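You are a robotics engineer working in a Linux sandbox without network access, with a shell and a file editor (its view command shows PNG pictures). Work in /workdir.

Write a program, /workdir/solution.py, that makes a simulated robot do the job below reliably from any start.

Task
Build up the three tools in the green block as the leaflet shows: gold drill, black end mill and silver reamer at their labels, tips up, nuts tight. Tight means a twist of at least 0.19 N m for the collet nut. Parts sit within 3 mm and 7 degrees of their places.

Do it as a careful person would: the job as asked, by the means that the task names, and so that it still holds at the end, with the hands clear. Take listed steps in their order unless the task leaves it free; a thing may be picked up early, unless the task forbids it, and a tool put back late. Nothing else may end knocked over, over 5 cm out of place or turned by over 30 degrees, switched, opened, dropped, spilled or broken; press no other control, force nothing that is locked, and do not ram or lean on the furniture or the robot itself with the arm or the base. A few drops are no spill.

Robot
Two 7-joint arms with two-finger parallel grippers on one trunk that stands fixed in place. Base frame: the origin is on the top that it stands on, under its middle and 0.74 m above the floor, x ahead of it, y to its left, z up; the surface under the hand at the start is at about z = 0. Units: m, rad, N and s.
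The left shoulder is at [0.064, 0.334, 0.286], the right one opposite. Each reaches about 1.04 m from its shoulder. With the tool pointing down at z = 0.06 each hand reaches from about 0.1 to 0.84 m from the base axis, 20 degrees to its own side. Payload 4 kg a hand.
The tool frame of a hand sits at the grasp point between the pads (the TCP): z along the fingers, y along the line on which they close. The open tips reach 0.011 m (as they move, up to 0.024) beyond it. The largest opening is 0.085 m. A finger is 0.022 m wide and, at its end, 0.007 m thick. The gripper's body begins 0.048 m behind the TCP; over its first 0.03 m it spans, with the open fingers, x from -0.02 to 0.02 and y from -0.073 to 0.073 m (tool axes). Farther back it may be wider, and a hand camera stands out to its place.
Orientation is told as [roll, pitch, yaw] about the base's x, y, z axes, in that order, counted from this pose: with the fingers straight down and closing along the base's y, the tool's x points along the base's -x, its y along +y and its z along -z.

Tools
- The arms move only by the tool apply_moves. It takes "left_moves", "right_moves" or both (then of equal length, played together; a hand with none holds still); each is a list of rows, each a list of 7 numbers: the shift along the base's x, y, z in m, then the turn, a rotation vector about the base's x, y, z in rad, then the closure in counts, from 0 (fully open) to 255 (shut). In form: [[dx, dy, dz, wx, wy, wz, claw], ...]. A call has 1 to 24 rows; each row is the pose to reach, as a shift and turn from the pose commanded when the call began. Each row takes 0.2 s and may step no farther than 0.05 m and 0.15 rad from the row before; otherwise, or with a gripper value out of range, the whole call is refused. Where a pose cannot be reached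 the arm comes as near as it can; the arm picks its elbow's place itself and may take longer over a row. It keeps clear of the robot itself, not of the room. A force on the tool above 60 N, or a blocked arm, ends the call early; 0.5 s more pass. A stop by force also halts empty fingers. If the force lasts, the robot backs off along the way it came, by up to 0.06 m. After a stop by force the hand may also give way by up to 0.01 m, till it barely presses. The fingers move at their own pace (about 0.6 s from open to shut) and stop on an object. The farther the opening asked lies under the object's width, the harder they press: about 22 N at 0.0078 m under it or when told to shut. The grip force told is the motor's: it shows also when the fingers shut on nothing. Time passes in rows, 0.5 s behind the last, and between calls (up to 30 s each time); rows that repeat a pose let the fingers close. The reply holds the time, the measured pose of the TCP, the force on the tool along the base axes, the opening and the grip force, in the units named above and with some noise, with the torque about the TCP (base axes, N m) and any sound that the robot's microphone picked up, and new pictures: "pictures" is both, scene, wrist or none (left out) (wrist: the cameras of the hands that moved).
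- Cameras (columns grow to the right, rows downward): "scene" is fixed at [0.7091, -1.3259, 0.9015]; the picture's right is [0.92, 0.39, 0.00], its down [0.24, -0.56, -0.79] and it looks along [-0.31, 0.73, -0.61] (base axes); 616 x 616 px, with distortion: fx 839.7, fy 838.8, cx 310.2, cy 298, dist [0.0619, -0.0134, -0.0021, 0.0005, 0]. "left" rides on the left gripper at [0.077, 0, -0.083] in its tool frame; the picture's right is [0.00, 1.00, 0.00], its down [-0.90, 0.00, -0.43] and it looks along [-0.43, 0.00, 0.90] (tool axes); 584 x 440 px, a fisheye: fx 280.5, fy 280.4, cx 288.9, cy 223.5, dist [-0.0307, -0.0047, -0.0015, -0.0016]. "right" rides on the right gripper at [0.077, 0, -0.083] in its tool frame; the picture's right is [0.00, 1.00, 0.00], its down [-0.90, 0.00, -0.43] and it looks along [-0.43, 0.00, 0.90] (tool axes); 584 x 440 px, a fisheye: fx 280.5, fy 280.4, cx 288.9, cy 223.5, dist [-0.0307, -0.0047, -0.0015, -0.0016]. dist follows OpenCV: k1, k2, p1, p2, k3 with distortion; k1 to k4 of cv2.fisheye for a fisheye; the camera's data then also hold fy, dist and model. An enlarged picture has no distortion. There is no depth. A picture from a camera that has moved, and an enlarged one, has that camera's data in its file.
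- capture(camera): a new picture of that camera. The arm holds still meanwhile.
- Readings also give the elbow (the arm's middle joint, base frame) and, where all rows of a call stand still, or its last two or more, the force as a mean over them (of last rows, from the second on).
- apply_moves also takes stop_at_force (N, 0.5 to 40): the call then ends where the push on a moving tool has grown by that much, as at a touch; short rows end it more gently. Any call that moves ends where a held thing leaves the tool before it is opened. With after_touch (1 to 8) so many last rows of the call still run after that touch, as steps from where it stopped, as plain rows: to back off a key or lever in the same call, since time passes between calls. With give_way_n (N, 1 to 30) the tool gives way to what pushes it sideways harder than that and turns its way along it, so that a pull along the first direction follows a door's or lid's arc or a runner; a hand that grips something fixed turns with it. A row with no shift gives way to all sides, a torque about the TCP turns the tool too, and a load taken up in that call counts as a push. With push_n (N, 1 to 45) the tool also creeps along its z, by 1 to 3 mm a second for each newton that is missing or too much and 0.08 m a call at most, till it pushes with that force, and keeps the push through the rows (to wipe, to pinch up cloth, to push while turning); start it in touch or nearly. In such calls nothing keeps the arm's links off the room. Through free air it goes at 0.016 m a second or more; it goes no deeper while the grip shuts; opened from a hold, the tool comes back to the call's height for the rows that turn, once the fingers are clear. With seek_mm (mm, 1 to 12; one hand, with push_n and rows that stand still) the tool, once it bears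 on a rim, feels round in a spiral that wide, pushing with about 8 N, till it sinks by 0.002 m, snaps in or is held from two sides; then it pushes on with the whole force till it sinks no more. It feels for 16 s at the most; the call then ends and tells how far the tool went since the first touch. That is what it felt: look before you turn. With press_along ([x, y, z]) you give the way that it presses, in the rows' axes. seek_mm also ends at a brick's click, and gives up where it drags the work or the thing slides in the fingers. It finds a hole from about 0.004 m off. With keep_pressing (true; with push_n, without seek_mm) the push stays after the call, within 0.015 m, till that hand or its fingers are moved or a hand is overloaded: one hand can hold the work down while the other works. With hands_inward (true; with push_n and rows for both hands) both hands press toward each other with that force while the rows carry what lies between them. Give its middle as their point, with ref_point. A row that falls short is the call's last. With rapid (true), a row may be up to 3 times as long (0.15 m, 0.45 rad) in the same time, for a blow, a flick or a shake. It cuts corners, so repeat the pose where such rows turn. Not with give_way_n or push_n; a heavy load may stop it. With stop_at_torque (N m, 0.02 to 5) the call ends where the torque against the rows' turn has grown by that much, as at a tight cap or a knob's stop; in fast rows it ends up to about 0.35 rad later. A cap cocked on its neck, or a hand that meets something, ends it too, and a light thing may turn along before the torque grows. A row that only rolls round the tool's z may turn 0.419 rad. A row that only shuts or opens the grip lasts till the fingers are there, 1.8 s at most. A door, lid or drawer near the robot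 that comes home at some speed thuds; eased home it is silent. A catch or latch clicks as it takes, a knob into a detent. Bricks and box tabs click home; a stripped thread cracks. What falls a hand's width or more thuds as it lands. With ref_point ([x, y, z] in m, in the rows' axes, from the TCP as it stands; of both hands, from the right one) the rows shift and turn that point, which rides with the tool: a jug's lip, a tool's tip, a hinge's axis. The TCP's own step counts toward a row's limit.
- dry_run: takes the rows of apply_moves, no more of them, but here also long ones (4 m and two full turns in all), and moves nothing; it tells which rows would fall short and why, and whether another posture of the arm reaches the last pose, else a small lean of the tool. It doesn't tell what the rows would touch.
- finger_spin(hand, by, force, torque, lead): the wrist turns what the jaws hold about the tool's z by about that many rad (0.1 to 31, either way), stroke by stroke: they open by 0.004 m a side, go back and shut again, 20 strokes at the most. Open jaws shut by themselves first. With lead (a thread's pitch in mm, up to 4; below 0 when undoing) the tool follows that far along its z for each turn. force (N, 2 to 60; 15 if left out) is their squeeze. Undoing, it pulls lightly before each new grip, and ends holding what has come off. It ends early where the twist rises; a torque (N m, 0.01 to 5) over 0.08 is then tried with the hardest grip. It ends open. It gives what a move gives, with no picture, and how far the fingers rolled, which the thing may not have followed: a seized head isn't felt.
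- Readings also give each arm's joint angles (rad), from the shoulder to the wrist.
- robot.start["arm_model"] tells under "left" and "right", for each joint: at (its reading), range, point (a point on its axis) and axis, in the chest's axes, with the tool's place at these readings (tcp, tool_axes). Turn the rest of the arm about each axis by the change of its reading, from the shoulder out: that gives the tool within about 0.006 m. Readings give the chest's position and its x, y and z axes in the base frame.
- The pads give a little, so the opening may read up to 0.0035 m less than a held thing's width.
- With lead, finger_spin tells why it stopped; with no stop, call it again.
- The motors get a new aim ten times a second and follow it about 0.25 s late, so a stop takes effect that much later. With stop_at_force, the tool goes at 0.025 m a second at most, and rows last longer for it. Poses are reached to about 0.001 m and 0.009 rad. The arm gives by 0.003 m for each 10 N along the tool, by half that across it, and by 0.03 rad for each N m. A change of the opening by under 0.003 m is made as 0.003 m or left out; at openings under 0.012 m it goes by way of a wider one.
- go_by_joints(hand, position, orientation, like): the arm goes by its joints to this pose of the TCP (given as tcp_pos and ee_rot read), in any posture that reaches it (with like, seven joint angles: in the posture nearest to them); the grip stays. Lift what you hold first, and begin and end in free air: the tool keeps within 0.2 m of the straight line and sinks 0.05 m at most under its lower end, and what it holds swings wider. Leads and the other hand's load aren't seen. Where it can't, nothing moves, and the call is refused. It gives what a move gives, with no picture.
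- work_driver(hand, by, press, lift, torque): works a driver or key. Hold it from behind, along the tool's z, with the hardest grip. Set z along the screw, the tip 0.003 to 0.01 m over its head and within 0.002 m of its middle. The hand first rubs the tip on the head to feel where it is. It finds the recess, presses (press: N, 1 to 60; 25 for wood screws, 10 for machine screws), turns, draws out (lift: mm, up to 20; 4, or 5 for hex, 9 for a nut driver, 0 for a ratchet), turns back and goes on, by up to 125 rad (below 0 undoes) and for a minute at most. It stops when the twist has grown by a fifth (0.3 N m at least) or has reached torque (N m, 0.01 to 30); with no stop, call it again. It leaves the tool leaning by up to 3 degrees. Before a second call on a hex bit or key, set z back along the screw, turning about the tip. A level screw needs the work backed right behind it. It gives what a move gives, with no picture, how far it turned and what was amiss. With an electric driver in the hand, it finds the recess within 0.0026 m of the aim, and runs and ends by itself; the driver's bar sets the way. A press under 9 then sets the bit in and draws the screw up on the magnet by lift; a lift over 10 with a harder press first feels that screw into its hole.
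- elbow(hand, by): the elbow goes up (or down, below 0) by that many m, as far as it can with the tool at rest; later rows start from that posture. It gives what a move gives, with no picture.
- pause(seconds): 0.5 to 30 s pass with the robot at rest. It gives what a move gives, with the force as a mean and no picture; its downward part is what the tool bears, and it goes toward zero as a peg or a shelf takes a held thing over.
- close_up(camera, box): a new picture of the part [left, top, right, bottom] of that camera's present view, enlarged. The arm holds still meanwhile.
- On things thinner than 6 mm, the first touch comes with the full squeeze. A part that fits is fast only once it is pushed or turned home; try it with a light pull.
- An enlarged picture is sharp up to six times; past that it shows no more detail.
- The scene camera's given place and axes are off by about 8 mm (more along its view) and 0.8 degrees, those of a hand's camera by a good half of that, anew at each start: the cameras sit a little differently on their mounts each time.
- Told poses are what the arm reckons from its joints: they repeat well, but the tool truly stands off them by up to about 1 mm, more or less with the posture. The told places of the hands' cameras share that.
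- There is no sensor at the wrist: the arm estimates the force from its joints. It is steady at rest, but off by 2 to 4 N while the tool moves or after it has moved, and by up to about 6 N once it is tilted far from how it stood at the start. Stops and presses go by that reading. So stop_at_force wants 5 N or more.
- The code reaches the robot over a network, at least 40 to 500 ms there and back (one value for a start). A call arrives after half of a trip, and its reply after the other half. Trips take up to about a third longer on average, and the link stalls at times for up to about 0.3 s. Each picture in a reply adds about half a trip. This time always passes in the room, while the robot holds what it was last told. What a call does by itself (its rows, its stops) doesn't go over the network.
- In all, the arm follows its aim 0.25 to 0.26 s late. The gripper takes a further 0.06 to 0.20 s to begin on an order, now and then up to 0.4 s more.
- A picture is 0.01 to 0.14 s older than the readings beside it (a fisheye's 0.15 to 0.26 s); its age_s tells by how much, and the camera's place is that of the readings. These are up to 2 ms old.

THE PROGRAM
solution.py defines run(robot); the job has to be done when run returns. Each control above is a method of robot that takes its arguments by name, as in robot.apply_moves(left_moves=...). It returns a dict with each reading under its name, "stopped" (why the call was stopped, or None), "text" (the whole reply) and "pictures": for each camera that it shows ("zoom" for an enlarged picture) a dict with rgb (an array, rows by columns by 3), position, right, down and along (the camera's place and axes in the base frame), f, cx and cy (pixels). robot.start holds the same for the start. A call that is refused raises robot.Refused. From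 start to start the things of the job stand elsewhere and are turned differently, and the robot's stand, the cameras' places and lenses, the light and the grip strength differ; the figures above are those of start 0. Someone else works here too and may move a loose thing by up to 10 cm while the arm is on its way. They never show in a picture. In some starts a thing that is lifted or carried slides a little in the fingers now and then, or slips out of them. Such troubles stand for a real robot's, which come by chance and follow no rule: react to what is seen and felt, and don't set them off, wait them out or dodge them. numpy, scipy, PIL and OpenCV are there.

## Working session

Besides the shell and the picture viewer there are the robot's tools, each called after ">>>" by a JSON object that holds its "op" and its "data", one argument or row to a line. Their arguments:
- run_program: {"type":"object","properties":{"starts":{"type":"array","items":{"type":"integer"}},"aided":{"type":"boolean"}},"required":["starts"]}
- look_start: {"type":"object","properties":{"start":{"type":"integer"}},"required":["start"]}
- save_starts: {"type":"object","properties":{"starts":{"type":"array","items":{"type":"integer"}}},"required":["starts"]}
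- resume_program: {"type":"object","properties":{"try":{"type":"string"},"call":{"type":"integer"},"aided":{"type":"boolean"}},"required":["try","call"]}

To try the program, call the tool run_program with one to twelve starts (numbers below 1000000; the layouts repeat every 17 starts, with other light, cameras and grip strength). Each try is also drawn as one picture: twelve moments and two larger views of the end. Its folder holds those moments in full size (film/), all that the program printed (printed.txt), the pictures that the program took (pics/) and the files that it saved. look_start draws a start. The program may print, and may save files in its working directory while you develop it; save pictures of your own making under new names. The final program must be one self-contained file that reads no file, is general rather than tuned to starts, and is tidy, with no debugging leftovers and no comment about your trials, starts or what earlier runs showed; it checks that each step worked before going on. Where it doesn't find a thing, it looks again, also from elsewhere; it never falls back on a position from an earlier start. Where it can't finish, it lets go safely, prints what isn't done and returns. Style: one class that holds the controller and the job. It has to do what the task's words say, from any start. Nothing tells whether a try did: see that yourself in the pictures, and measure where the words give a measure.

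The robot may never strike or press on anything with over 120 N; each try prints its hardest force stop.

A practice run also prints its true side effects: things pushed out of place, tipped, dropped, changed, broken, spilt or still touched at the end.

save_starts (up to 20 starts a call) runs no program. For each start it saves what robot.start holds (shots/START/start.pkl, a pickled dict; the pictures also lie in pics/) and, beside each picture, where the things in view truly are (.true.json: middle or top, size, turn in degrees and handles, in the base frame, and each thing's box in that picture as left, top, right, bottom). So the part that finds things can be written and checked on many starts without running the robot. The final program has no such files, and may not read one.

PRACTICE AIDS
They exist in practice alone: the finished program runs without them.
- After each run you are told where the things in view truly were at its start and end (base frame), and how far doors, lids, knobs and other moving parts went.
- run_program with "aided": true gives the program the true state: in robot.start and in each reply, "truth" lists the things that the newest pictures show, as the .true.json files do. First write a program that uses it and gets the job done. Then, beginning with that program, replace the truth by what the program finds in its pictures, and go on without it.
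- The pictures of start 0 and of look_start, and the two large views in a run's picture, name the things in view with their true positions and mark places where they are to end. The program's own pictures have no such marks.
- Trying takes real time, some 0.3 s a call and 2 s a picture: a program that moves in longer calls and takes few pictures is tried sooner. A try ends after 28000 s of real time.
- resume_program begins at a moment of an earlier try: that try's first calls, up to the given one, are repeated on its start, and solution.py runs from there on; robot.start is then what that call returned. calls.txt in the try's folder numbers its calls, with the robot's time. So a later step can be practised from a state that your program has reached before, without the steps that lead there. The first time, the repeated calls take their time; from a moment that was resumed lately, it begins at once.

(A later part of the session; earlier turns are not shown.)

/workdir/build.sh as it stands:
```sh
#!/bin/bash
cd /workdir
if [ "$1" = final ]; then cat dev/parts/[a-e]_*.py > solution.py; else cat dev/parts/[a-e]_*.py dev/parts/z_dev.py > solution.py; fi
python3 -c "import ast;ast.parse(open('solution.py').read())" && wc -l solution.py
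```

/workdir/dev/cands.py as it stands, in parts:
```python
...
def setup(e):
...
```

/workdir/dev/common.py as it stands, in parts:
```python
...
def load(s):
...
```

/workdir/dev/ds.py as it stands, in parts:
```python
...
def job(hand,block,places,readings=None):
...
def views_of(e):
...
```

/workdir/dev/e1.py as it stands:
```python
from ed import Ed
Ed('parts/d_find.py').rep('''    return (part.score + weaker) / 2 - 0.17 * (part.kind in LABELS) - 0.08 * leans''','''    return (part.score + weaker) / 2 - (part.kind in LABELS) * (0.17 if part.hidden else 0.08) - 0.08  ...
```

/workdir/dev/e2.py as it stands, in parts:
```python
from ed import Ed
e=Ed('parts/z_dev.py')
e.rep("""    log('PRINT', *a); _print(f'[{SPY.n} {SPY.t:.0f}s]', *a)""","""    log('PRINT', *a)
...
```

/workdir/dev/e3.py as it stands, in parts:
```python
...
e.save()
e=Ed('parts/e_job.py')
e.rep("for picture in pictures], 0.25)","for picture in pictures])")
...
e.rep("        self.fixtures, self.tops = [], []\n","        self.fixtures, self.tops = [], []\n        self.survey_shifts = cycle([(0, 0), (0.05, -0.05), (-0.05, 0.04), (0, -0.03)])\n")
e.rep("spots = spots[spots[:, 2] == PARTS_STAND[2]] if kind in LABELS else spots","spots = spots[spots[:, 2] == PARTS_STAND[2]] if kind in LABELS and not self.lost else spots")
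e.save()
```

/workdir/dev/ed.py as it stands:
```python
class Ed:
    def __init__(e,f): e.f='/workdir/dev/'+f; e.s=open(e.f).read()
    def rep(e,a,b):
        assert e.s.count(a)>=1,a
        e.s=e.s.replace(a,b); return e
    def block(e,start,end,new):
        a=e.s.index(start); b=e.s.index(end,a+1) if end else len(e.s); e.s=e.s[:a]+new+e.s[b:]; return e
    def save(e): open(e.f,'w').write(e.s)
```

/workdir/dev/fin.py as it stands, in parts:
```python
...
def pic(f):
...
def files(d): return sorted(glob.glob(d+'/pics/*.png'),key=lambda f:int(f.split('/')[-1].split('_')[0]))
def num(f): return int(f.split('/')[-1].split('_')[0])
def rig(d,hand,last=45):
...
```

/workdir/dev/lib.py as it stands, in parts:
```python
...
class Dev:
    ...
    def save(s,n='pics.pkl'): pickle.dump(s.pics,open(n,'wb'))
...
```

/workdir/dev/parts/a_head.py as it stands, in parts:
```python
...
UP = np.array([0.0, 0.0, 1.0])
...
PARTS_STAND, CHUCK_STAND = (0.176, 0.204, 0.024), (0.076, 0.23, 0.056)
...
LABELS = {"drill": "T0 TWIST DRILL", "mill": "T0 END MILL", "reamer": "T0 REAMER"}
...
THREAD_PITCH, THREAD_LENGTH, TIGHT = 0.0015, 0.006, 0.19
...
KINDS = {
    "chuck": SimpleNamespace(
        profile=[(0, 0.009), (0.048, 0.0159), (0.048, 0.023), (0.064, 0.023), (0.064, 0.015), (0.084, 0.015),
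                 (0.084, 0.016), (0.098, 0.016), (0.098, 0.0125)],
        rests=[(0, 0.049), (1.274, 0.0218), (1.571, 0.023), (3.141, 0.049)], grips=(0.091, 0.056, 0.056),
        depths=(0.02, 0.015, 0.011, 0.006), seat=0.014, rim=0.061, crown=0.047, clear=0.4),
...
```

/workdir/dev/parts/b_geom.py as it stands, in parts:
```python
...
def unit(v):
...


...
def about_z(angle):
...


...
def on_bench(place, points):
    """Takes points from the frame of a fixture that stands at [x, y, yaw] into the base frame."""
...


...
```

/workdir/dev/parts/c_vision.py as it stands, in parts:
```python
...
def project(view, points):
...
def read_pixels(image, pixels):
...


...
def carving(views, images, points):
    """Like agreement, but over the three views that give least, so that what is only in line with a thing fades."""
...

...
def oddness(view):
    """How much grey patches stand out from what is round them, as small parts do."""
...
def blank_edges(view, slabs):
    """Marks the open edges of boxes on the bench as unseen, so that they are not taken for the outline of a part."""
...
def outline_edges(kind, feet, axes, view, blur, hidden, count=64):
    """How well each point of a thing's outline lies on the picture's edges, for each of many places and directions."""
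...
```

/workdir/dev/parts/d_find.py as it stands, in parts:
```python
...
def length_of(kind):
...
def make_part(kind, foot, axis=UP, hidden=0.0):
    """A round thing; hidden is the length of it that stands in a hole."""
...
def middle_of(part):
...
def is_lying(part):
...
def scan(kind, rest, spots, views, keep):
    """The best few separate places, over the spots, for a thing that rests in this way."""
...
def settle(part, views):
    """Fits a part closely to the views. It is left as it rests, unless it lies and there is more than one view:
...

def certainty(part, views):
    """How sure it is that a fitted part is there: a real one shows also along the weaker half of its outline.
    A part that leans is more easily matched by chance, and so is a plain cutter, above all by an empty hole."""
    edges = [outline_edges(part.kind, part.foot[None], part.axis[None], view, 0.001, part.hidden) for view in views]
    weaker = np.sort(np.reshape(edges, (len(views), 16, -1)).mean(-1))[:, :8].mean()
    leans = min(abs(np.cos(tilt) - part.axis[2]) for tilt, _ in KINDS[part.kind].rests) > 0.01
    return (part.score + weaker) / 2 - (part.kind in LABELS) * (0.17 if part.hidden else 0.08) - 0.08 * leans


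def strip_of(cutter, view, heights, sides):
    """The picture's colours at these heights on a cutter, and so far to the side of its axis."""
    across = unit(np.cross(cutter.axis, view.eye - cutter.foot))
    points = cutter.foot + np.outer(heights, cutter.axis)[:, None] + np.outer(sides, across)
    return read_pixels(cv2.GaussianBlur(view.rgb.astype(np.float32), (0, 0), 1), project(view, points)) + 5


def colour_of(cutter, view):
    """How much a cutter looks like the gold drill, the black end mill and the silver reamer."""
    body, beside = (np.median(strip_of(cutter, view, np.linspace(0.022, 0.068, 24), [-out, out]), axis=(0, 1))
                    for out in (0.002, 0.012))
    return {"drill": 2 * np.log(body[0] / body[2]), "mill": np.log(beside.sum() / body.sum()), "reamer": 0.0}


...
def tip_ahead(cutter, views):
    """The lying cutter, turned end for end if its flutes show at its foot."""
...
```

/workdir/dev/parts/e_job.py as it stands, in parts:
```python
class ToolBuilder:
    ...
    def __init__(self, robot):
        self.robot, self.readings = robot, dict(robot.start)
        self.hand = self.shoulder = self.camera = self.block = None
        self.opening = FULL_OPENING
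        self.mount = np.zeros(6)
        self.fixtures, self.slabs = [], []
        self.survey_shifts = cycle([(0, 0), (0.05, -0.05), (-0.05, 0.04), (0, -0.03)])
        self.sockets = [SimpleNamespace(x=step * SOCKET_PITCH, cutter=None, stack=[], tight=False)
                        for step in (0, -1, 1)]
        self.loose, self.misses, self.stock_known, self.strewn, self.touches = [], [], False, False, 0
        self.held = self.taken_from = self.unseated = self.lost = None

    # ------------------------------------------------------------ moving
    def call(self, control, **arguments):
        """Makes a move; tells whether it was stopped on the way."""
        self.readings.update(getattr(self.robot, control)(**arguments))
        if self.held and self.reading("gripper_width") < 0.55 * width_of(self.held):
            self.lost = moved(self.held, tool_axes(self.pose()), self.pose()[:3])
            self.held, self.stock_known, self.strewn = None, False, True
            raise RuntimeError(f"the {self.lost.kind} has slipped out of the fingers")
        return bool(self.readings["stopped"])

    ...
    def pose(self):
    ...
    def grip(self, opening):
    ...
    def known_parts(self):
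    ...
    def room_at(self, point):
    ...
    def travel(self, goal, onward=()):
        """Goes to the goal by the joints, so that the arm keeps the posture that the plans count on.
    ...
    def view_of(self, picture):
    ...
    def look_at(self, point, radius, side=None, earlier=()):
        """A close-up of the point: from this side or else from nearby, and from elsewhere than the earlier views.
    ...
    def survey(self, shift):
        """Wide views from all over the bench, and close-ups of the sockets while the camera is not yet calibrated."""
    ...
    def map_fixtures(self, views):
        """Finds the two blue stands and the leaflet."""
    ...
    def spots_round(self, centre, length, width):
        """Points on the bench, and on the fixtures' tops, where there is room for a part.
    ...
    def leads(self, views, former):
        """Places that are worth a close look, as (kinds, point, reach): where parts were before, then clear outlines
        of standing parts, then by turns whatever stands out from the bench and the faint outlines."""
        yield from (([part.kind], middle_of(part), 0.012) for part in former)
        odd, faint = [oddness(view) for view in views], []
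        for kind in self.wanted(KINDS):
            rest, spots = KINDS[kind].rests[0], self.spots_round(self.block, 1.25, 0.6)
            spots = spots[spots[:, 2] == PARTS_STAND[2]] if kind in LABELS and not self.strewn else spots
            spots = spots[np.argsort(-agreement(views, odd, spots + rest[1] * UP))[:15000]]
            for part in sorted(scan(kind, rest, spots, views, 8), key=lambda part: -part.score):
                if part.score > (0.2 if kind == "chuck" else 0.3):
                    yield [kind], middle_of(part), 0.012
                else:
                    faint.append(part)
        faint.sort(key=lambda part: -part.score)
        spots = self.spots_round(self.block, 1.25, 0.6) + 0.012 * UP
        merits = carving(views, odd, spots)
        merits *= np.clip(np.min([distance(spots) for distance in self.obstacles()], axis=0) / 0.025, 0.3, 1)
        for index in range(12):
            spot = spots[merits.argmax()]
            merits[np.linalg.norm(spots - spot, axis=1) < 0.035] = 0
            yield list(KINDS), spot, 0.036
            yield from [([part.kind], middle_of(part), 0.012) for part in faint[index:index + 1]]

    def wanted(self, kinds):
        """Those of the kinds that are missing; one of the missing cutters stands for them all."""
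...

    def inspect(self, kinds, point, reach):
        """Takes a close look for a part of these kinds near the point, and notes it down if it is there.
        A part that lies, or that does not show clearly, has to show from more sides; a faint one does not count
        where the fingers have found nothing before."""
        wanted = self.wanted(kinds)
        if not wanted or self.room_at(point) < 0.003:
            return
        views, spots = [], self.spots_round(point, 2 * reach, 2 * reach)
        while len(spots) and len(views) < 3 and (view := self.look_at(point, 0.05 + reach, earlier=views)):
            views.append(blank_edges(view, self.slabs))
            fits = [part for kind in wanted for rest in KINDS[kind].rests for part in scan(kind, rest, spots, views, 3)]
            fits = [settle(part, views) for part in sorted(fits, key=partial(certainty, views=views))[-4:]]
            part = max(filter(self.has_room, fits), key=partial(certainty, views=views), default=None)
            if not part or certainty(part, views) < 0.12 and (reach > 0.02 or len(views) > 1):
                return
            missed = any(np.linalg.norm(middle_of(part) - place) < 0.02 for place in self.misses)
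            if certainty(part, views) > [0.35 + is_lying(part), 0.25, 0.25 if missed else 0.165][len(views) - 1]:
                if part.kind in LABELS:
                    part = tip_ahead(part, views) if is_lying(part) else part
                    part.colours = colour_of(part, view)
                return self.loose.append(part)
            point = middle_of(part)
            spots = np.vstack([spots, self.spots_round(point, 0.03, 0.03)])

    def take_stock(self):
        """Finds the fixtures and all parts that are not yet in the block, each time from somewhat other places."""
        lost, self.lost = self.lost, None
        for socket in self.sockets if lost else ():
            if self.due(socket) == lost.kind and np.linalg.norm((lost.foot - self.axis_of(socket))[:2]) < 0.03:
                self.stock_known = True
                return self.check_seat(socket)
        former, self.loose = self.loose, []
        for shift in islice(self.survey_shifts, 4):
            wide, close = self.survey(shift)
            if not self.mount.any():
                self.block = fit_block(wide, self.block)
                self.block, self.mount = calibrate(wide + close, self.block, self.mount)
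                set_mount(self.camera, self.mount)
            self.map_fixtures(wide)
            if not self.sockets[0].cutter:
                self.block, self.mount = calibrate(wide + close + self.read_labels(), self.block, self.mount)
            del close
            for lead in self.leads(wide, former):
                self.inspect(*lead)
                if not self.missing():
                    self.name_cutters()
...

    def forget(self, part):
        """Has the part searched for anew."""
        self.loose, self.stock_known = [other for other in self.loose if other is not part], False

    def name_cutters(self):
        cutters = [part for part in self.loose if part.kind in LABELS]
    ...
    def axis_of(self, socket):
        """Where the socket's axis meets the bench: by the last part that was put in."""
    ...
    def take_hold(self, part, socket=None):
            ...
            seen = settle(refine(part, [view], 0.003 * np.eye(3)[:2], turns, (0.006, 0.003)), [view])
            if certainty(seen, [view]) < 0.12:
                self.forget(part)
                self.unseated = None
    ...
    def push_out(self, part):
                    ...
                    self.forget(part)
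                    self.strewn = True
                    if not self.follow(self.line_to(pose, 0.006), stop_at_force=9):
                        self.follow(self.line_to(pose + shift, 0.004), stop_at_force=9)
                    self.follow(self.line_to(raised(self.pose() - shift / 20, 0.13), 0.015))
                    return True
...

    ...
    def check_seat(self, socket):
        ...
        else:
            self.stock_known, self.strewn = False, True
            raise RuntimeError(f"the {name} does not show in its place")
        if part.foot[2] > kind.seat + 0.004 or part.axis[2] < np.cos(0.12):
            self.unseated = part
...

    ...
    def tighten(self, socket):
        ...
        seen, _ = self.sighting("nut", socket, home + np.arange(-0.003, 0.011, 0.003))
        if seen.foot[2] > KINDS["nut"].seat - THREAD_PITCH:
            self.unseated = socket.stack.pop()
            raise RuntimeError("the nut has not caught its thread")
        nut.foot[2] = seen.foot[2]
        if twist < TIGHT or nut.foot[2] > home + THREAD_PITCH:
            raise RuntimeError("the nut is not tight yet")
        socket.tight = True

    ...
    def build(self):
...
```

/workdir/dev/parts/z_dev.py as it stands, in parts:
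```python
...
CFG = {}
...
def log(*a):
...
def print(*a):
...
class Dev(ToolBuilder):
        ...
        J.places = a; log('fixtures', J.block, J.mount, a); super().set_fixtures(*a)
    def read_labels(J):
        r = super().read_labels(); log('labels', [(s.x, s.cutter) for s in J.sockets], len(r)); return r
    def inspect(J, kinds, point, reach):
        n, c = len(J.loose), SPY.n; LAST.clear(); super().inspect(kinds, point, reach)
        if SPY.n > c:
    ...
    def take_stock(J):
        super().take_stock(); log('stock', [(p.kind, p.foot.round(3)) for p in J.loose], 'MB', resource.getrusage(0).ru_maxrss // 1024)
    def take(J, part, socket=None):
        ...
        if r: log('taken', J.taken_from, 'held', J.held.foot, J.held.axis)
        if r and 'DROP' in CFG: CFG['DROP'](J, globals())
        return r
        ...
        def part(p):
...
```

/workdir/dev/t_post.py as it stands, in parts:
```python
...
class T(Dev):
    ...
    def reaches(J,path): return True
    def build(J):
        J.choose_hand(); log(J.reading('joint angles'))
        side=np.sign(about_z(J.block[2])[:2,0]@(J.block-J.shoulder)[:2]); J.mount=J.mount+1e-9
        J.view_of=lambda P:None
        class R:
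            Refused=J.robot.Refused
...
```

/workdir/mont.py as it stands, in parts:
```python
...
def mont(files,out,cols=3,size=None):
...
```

```bash
cd /workdir/dev; cat > feat2.py <<'E'
from cands import *
def logim(view):
    if not hasattr(view,'li'): view.li=np.log(cv2.GaussianBlur(view.rgb.astype(np.float32),(0,0),max(1,0.0008*view.focal[0]))+20)
    return view.li
def stands_out(part,view,cap):
    L=length_of(part.kind); prof=np.transpose(KINDS[part.kind].profile)
    sight=unit(view.eye-middle_of(part)); across=unit(np.cross(part.axis,sight))
    h=np.linspace(.1,.9,16)*L; r=np.interp(h,*prof)
    on=part.foot+np.outer(h,part.axis)
    rd=lambda P: read_pixels(logim(view),project(view,P))
    inside=rd(on[:,None]+np.outer(r,np.linspace(-.8,.8,7))[...,None]*across)
    R=prof[1].max()
    sides=[rd(on+s*(r[:,None]+.003)*across)[:,None] for s in (-1,1)]
    c=abs(sight@part.axis); far=L/2+(0.003+R*c)/max(np.sqrt(1-c*c),.3)
    ends=[rd(middle_of(part)[None]+s*far*part.axis) for s in (-1,1)]
    d=np.min([np.abs(inside-o).mean(-1) for o in sides+ends],axis=0)
    busy=(np.abs(np.diff(inside,axis=1)).mean(-1))
    return [np.minimum(d/k,1).mean() for k in cap]+[np.minimum(busy.mean(1)/k,1).mean() for k in (.05,.1)]
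def one(e):
    C=[(k,SimpleNamespace(**p),lab) for k,p,lab in e.cands]
    C=[c for c in C if 0.9>c[1].axis[2]>-0.9 and c[1].score>.12]
    if not C: return []
    J=setup(e); V=[blank_edges(v,J.slabs) for v in views_of(e)]
    return [(e.tag,k,p.kind,lab,p.score,certainty(p,V[:k]),*np.mean([stands_out(p,v,(.1,.2,.3)) for v in V[:k]],0)) for k,p,lab in C]
if __name__=='__main__':
    E=pickle.load(open('cands.pkl','rb'))
    with mp.Pool(2) as P: R=sum(P.map(one,E),[])
    pickle.dump(R,open('feat2.pkl','wb'))
E
time timeout 570 python3 feat2.py; cat > pl2.py <<'E'
import pickle,numpy as np,cv2
from PIL import Image
R=pickle.load(open('feat2.pkl','rb'))
col={'true':(0,160,0),'false':(255,0,0),'near':(0,0,255),'other':(255,160,0)}
rows=[]
for f in (7,10):
  for multi in (0,1):
    row=[]
    for kind in ('chuck','collet','nut','mill'):
        im=np.full((360,360,3),255,np.uint8)
        for g in np.arange(0,.7,.1): cv2.line(im,(int(40+g*450),0),(int(40+g*450),360),(220,220,220))
        for g in np.arange(0,1,.2): cv2.line(im,(0,int(350-g*340)),(360,int(350-g*340)),(220,220,220))
        for lab in ('other','near','false','true'):
          for r in R:
            if r[2]==kind and r[3]==lab and (r[1]>1)==multi: cv2.circle(im,(int(40+r[5]*450),int(350-r[f]*340)),2,col[lab],-1)
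        cv2.putText(im,f'{kind} f{f} multi{multi}',(5,15),0,.5,(0,0,0)); im[0]=0; im[:,0]=0; row.append(im)
    rows.append(np.hstack(row))
Image.fromarray(np.vstack(rows)).save('/tmp/m.png')
E
python3 pl2.py
```

```text
real	0m24.815s
user	0m39.788s
sys	0m5.581s
```

View /tmp/m.png

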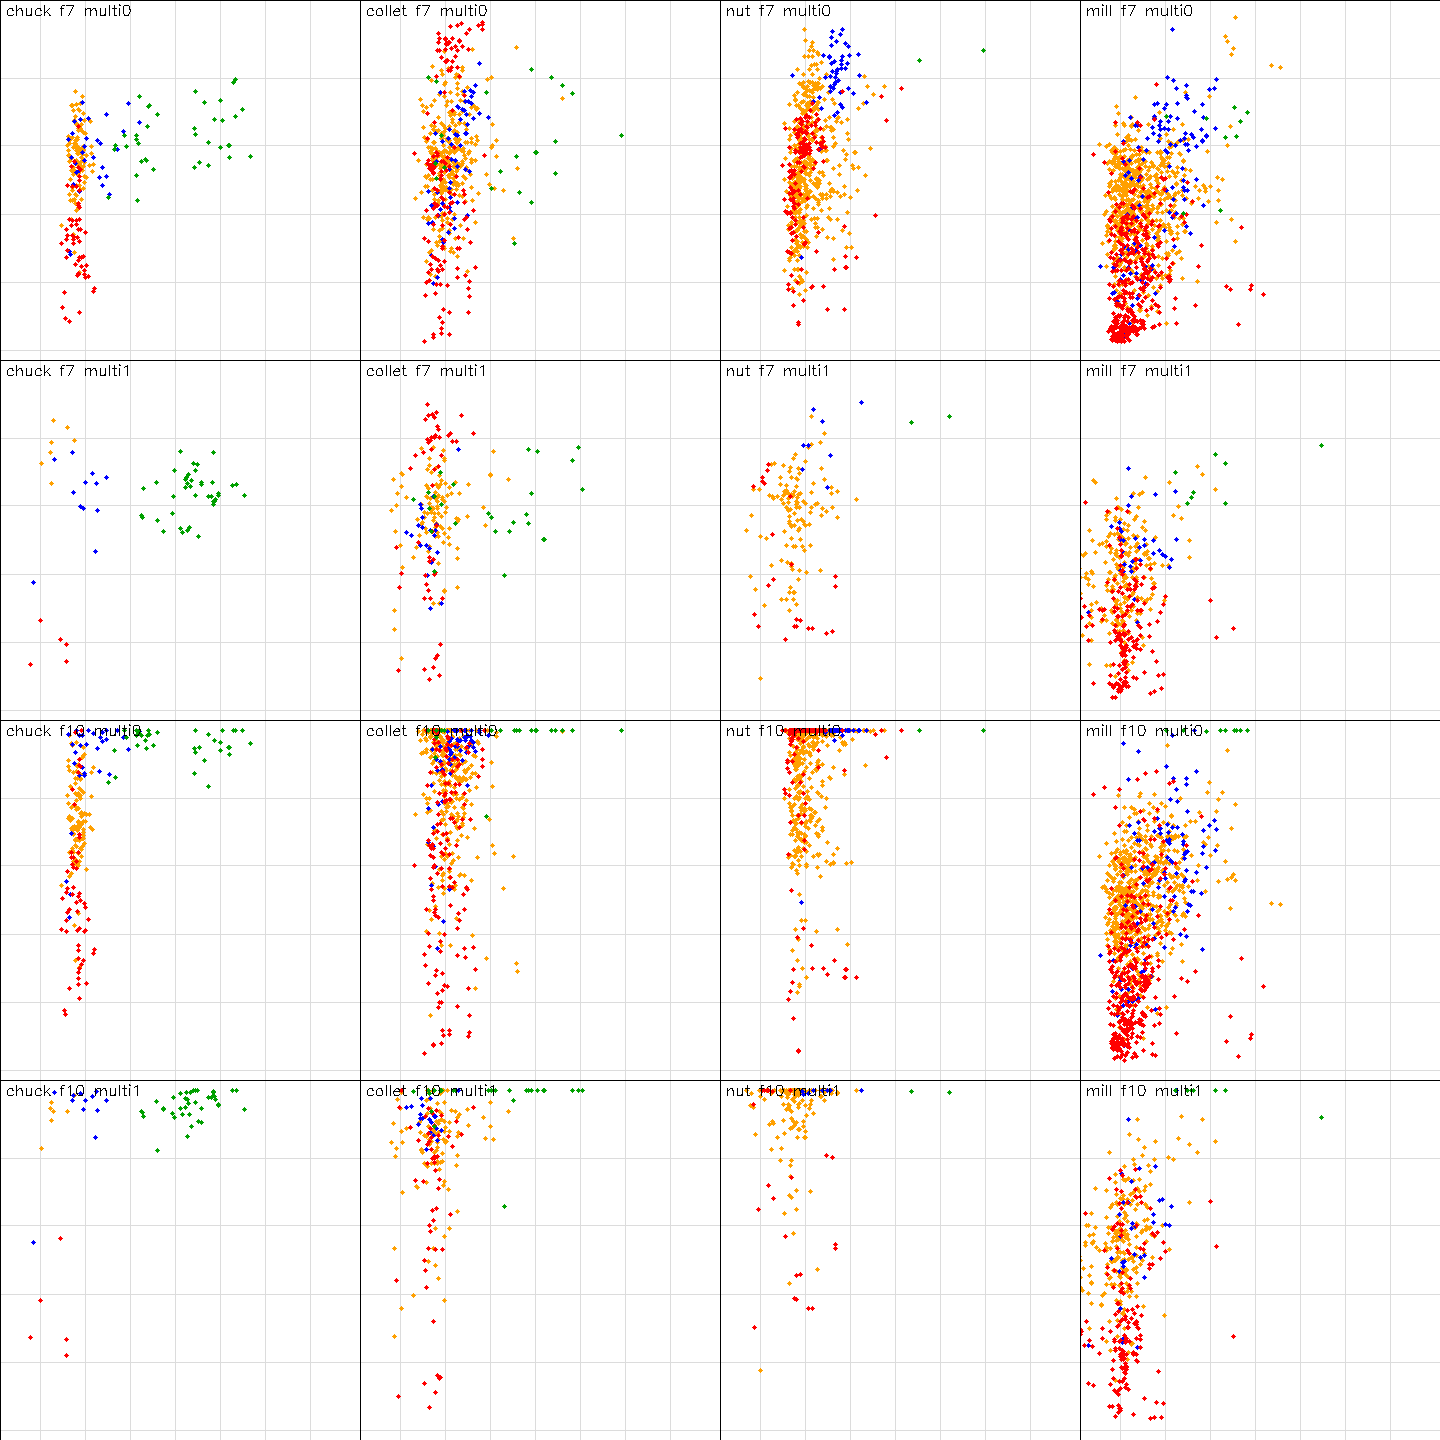

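```bash
cd /workdir/dev; cat > t14.py <<'E'
from ds import *
def surveys(d):
    S=[];cur=[]
    for f in files(d):
        if num(f)<2: continue
        if 'zoom' not in f:
            if cur and num(f)-num(cur[-1])>12: S.append(cur); cur=[]
            cur.append(f)
    return S+[cur]
ims=[]
for d,T,ks in [('../runs/033_start112',[0.455,-0.345,0],None),('../runs/032_start102',[0.285,-0.393,0],None)]:
    b,m=rig(d,'right',41); rd=pickle.load(open(sorted(glob.glob(f'../runs/031_start39/state_*.pkl'))[0],'rb'))['readings']
    S=surveys(d); print([num(s[0]) for s in S])
    J=job('right',b,None,rd); J.strewn=True; J.map_fixtures([view_of(pic(f),m) for f in S[0]])
    for x in (0,-.095,.095): J.loose.append(make_part('chuck',on_bench(b,[x,0,0.014])))
    spots=J.spots_round(b,1.25,.6)+.012*UP; loc=((spots-b*[1,1,0])@about_z(b[2]))[:,:2]; ij=np.rint((loc+[.625,.3])/.003).astype(int)
    t=np.rint(((np.array(T)-b*[1,1,0])@about_z(b[2]))[:2]/.003+[.625/.003,100]).astype(int)
    def cv(s):
        V=[view_of(pic(f),m) for f in s]; return carving(V,[oddness(v) for v in V],spots)
    old=cv(S[-5]); 
    for s in S[-4:-2]:
        new=cv(s)
        row=[]
        for M in (new,new-old):
            im=np.zeros((201,418),np.float32); im[ij[:,1],ij[:,0]]=M; im=cv2.applyColorMap(np.uint8(np.clip(im/.15,0,1)*255),cv2.COLORMAP_JET)[...,::-1].copy()
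            cv2.circle(im,t,16,(255,255,255),1); ims.append(im)
mont(ims,'/tmp/m.png',2,750)
E
python3 t14.py
```

```text
[4, 96, 300, 426, 617, 790, 949]
[4, 132, 300, 457, 624, 765]
```

View /tmp/m.png

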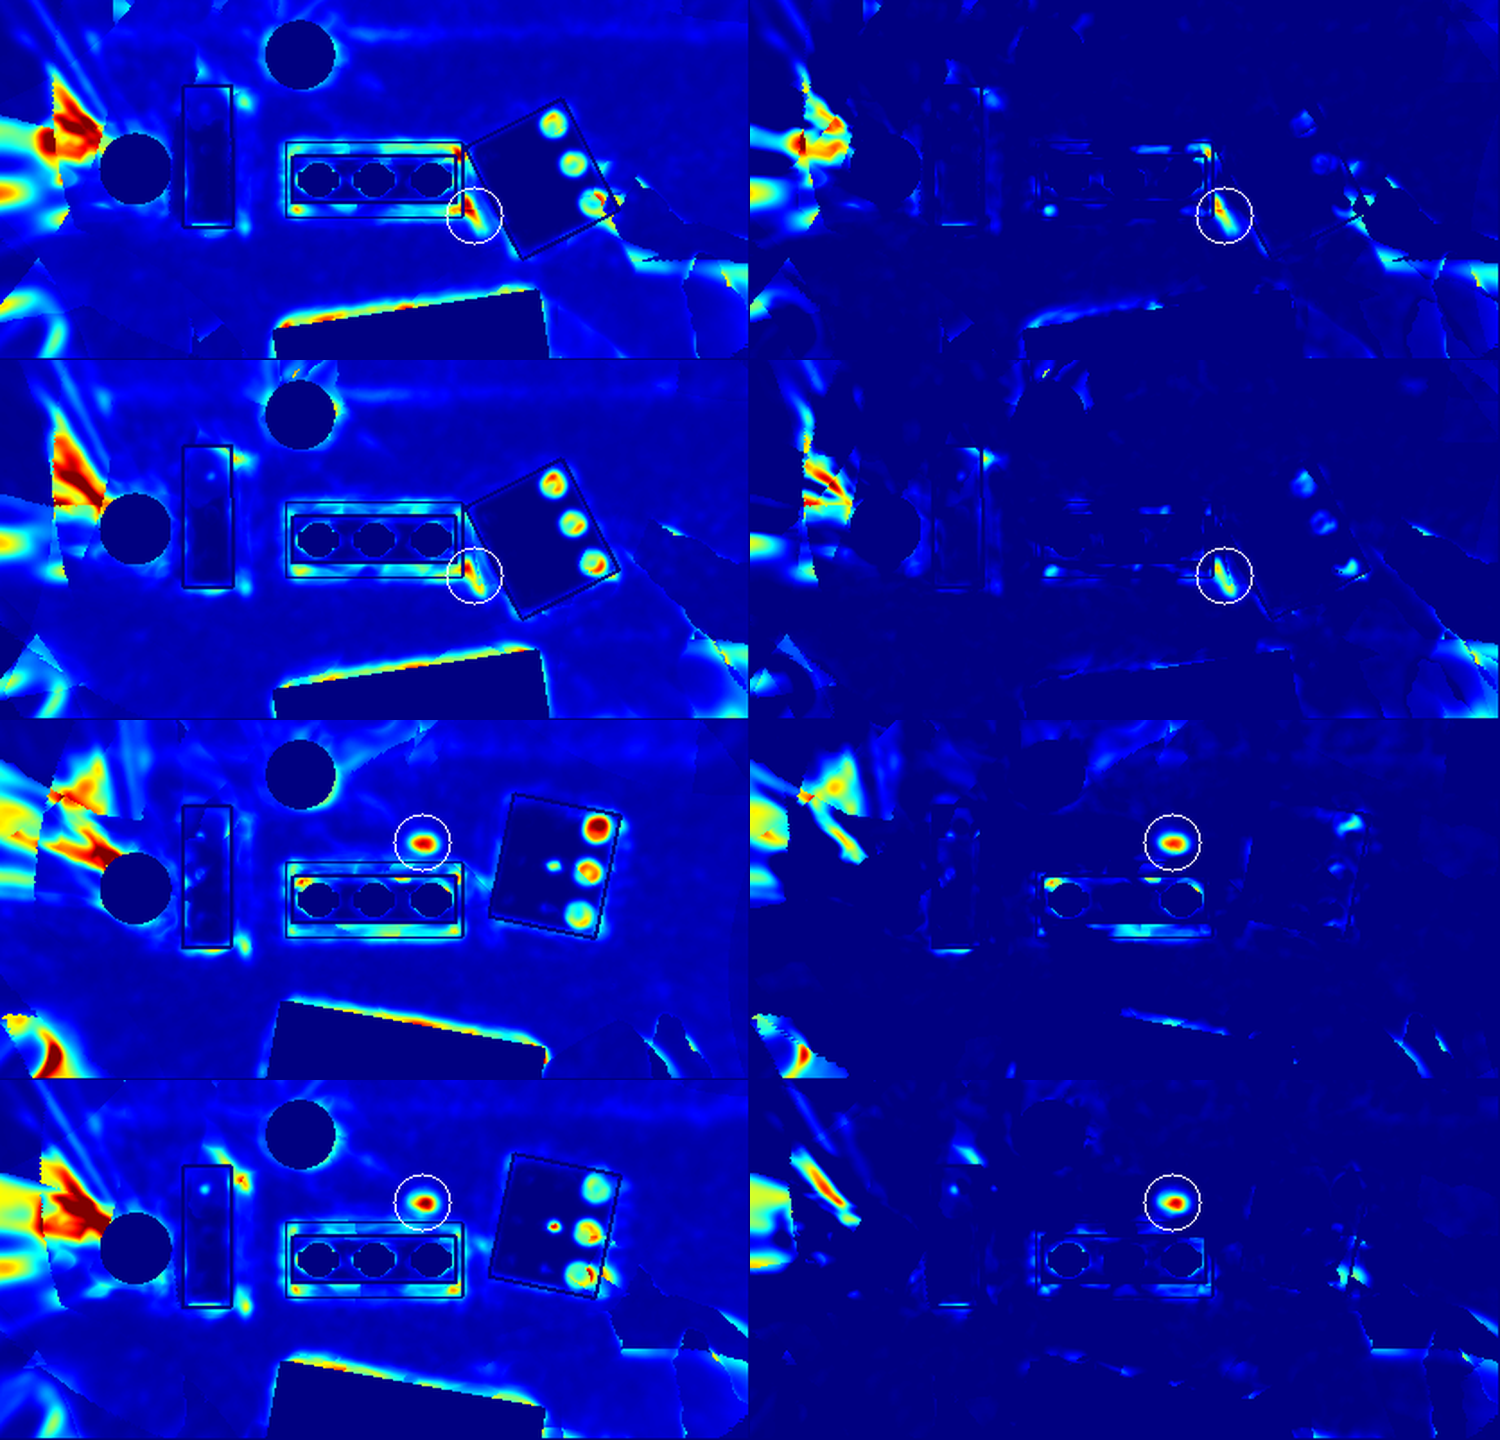

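```bash
cd /workdir/dev; python3 - <<'E'
from ed import Ed
e=Ed('parts/e_job.py')
e.rep("""        self.held = self.taken_from = self.unseated = self.lost = None
""","""        self.held = self.taken_from = self.unseated = self.lost = self.last_seen = None
""")
e.rep("""            self.held, self.stock_known, self.strewn = None, False, True
""","""            self.held, self.strewn = None, True
            self.forget(self.lost)
""")
e.rep("""            spots = spots[spots[:, 2] == PARTS_STAND[2]] if kind in LABELS and not self.strewn else spots
""","""            spots = spots[spots[:, 2] == PARTS_STAND[2]] if kind in LABELS else spots
""")
e.rep("""        of standing parts, then by turns whatever stands out from the bench and the faint outlines.\"\"\"
""","""        of standing parts, then by turns the faint outlines and whatever stands out from the bench, above all near
        the place where a part was last seen.\"\"\"
""")
e.rep("""        merits = carving(views, odd, spots)
""","""        origin = self.block if self.last_seen is None else self.last_seen
        merits = carving(views, odd, spots) / (1 + ((spots - origin)[:, :2] ** 2).sum(1) / 0.3 ** 2)
""")
e.block("    def inspect(self, kinds, point, reach):","    def take_stock(self):",'''    def inspect(self, kinds, point, reach, least):
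        """If a part of these kinds is missing, takes a close look round the point, and notes down the missing part
        that shows best there. One that lies, or that does not show clearly, has to show from more sides, and then
        with the least certainty; a faint one does not count where the fingers have found nothing before."""
        if not self.wanted(kinds) or self.room_at(point) < 0.003:
            return
        views, spots = [], self.spots_round(point, 2 * reach, 2 * reach)
        while len(spots) and len(views) < 3 and (view := self.look_at(point, 0.05 + reach, earlier=views)):
            views.append(blank_edges(view, self.slabs))
            fits = [part for kind in self.wanted(KINDS) for rest in KINDS[kind].rests
                    for part in scan(kind, rest, spots, views, 3)]
            fits = [settle(part, views) for part in sorted(fits, key=partial(certainty, views=views))[-4:]]
            part = max(filter(self.has_room, fits), key=partial(certainty, views=views), default=None)
            if not part or certainty(part, views) < 0.7 * least and (reach > 0.02 or len(views) > 1):
                return
            missed = any(np.linalg.norm(middle_of(part) - place) < 0.02 for place in self.misses)
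            if certainty(part, views) > [0.35 + is_lying(part), 0.25, 0.25 if missed else least][len(views) - 1]:
                if part.kind in LABELS:
                    part = tip_ahead(part, views) if is_lying(part) else part
                    part.colours = colour_of(part, view)
                return self.loose.append(part)
            point = middle_of(part)
            spots = np.vstack([spots, self.spots_round(point, 0.03, 0.03)])

''')
e.rep("""        \"\"\"Finds the fixtures and all parts that are not yet in the block, each time from somewhat other places.\"\"\"
""","""        \"\"\"Finds the fixtures and all parts that are not yet in the block. While one is missing, it looks again
        from somewhat other places, and makes do with less certainty.\"\"\"
""")
e.rep("""        for shift in islice(self.survey_shifts, 4):
""","""        for least, shift in zip((0.17, 0.14, 0.11, 0.09), self.survey_shifts):
""")
e.rep("self.inspect(*lead)","self.inspect(*lead, least)")
e.rep("""        self.loose, self.stock_known = [other for other in self.loose if other is not part], False
""","""        self.loose, self.stock_known = [other for other in self.loose if other is not part], False
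        self.last_seen = middle_of(part)
""")
e.rep("""            if certainty(seen, [view]) < 0.12:
""","""            if certainty(seen, [view]) < 0.1:
""")
e.rep("""            self.stock_known, self.strewn = False, True
            raise RuntimeError(f"the {name} does not show in its place")
""","""            self.strewn = True
            self.forget(part)
            raise RuntimeError(f"the {name} does not show in its place")
""")
e.rep("""        if seen.foot[2] > KINDS["nut"].seat - THREAD_PITCH:
            self.unseated = socket.stack.pop()
            raise RuntimeError("the nut has not caught its thread")
        nut.foot[2] = seen.foot[2]
        if twist < TIGHT or nut.foot[2] > home + THREAD_PITCH:
""","""        nut.foot[2], is_down = seen.foot[2], seen.foot[2] < KINDS["nut"].seat - THREAD_PITCH
        if twist < TIGHT and not is_down:
            self.unseated = socket.stack.pop()
            raise RuntimeError("the nut has not caught its thread")
        if twist < TIGHT or not is_down:
""")
e.save()
e=Ed('parts/d_find.py')
e.block("def certainty(part, views):","def strip_of(",'''def certainty(part, views):
    """How sure it is that a fitted part is there: a real one shows also along the weaker half of its outline.
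    A part that leans is more easily matched by chance, and so is a plain cutter: one that stands by an empty hole,
    one that lies by any stripe, so that one also has to stand out."""
    edges = [outline_edges(part.kind, part.foot[None], part.axis[None], view, 0.001, part.hidden) for view in views]
    weaker = np.sort(np.reshape(edges, (len(views), 16, -1)).mean(-1))[:, :8].mean()
    leans = min(abs(np.cos(tilt) - part.axis[2]) for tilt, _ in KINDS[part.kind].rests) > 0.01
    sureness = (part.score + weaker) / 2 - 0.08 * leans
    if part.kind not in LABELS:
        return sureness
    return sureness - (0.17 if part.hidden else 0.36 - 0.5 * np.mean([contrast_of(part, view) for view in views]))


''')
e.rep('''def colour_of(cutter, view):''','''def contrast_of(cutter, view):
    """From 0 to 1: how much a lying cutter differs, all along, from what is beside it and beyond its ends."""
    heights = np.linspace(0.1, 0.9, 16) * length_of(cutter.kind)
    strip = np.log(strip_of(cutter, view, heights, [-0.008, *np.linspace(-0.004, 0.004, 7), 0.008]) + 15)
    ends = np.log(strip_of(cutter, view, [-0.008, length_of(cutter.kind) + 0.008], [0]) + 15)
    gaps = np.min([np.abs(strip[:, 1:-1] - other).mean(-1) for other in (strip[:, :1], strip[:, -1:], *ends)], axis=0)
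    return np.minimum(gaps.mean(1) / 0.15, 1).mean()


def colour_of(cutter, view):''')
e.save()
e=Ed('parts/z_dev.py')
e.rep("def inspect(J, kinds, point, reach):","def inspect(J, kinds, point, reach, least):").rep("super().inspect(kinds, point, reach)","super().inspect(kinds, point, reach, least)")
e.rep("""        super().take_stock(); log('stock'""","""        try: super().take_stock()
        except LookupError:
            if 'UNFOUND' in CFG: CFG['UNFOUND'](J, globals())
            raise
        log('stock'""")
e.rep("CFG['DROP'](J, globals())","CFG['DROP'](J, globals(), socket)")
e.save()
E
cat > feat3.py <<'E'
from cands import *
def one(e):
    C=[(k,SimpleNamespace(**p),lab) for k,p,lab in e.cands]
    C=[c for c in C if c[1].kind in LABELS and not c[1].hidden and c[1].score>.12]
    if not C: return []
    J=setup(e); V=[blank_edges(v,J.slabs) for v in views_of(e)]
    return [(e.tag,k,lab,round(float(p.score),2),round(float(certainty(p,V[:k])),2),round(float(np.mean([contrast_of(p,v) for v in V[:k]])),2)) for k,p,lab in C]
if __name__=='__main__':
    E=pickle.load(open('cands.pkl','rb'))
    with mp.Pool(2) as P: R=sum(P.map(one,E),[])
    for multi in (0,1):
        for lab in ('true','false','other','near'):
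            L=sorted([r for r in R if r[2]==lab and (r[1]>1)==multi],key=lambda r:-r[4]); print(multi,lab,len(L),[(r[0][4:],*r[3:]) for r in L[:12 if lab=='true' else 6]])
E
python3 feat3.py
```

```text
0 true 9 [('start112:967', 0.41, 0.49, 1.0), ('start112:831', 0.45, 0.48, 0.95), ('start112:636', 0.39, 0.47, 0.99), ('start112:636', 0.39, 0.47, 1.0), ('start112:967', 0.38, 0.43, 0.95), ('start112:774', 0.36, 0.41, 0.99), ('start112:866', 0.25, 0.32, 0.99), ('start112:1033', 0.35, 0.19, 0.49), ('start112:776', 0.26, 0.14, 0.56)]
0 false 369 [('start105:46', 0.23, 0.29, 0.98), ('start102:687', 0.3, 0.28, 1.0), ('start8:67', 0.33, 0.2, 0.66), ('start37:210', 0.45, 0.2, 0.41), ('start22:91', 0.34, 0.18, 0.6), ('start102:397', 0.21, 0.18, 0.78)]
0 other 641 [('start21:87', 0.55, 0.51, 0.86), ('start21:82', 0.52, 0.5, 0.88), ('start21:87', 0.46, 0.47, 0.98), ('start21:82', 0.45, 0.44, 0.94), ('start38:93', 0.44, 0.44, 0.97), ('start38:93', 0.44, 0.44, 0.97)]
0 near 127 [('start112:1025', 0.31, 0.37, 0.97), ('start12:60', 0.35, 0.36, 0.85), ('start26:190', 0.35, 0.35, 0.87), ('start26:347', 0.34, 0.34, 0.83), ('start26:498', 0.26, 0.34, 1.0), ('start26:120', 0.31, 0.32, 0.91)]
1 true 8 [('start26:498', 0.57, 0.67, 1.0), ('start112:967', 0.37, 0.43, 0.95), ('start112:636', 0.35, 0.42, 0.98), ('start112:636', 0.3, 0.38, 1.0), ('start112:831', 0.37, 0.36, 0.81), ('start112:1025', 0.31, 0.35, 0.94), ('start112:1025', 0.35, 0.29, 0.89), ('start112:912', 0.28, 0.28, 0.82)]
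1 false 169 [('start102:397', 0.25, 0.16, 0.84), ('start37:210', 0.39, 0.14, 0.44), ('start37:210', 0.43, 0.11, 0.28), ('start112:645', 0.23, 0.11, 0.77), ('start112:704', 0.29, 0.09, 0.6), ('start102:687', 0.15, 0.08, 0.76)]
1 other 235 [('start21:82', 0.43, 0.36, 0.91), ('start38:226', 0.41, 0.32, 0.77), ('start21:82', 0.37, 0.31, 0.83), ('start21:87', 0.41, 0.26, 0.81), ('start21:87', 0.29, 0.22, 0.75), ('start21:87', 0.31, 0.22, 0.74)]
1 near 36 [('start112:1029', 0.3, 0.3, 0.91), ('start112:866', 0.29, 0.27, 0.86), ('start105:86', 0.2, 0.2, 0.8), ('start112:967', 0.26, 0.16, 0.65), ('start26:498', 0.25, 0.15, 0.82), ('start112:831', 0.26, 0.15, 0.63)]
```

```bash
cd /workdir/dev; python3 - <<'E'
from ed import Ed
e=Ed('parts/e_job.py')
e.rep("""            fits = [part for kind in self.wanted(KINDS) for rest in KINDS[kind].rests
""","""            fits = [part for kind in self.wanted([*kinds, "chuck", "collet", "nut"]) for rest in KINDS[kind].rests
""").save()
E
cat > cfg.py <<'E'
KEEP=1
LIMIT=3200
STATES={}
import numpy as np
DONE=set()
def DROP(J,G,socket):
    if socket is None: return
    rnd=np.random.default_rng(int(abs(J.mount[0])*1e7)+len(DONE))
    k=J.held.kind; key=(k,socket.x)
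    pick=np.random.default_rng(int(abs(J.mount[0])*1e7)).integers(3)
    if key in DONE or not (k in G['LABELS'] or (k,socket.x)==(('collet','nut','collet')[pick],-0.095)): return
    DONE.add(key)
    for _ in range(5):
        goal=J.pose(); goal[:2]+=rnd.uniform(0,.95)*(J.axis_of(socket)-goal[:3])[:2]+rnd.normal(0,.015,2); goal[2]+=rnd.uniform(0.01,.04)
        if J.travel(goal): break
    G['log']('DROP',k,J.pose())
    part,J.held=J.held,None
    J.grip(G['width_of'](part)+0.012); J.held=part; J.grip(0)
def UNFOUND(J,G):
    from types import SimpleNamespace
    T={}
    for shift in [(0,0)]:
        _v=J.view_of
        def spy(P):
            for t in G['SPY'].truth:
                if t['name'] in G['NAME']: T[tuple(np.round(t['centre'],2))]=t
            return _v(P)
        J.view_of=spy; J.survey(shift); del J.view_of
    for t in T.values():
        if min([np.linalg.norm(G['middle_of'](p)-t['centre']) for p in J.known_parts()]+[1])>.008:
            G['log']('UNFOUND',t); V=[]
            for _ in range(3):
                v=J.look_at(np.array(t['centre']),.086,earlier=V)
                if v: V.append(v); G['shot'](v,[],'unfound')
E
cd ..; ./build.sh; awk 'length>120' dev/parts/[a-e]*.py; df -h /workdir | tail -1; du -sh runs
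```

```text
1696 solution.py
/dev/vda        252G  7.3G   74G   9% /
5.7G	runs
```

```bash
cd /workdir/dev; python3 - <<'E'
from ed import Ed
Ed('parts/z_dev.py').rep("    def read_labels(J):","""    def build(J):
        try: super().build()
        except Exception:
            import traceback; log(traceback.format_exc()); raise
    def read_labels(J):""").save()
E
cd ..; ./build.sh
```

```text
1700 solution.py
```

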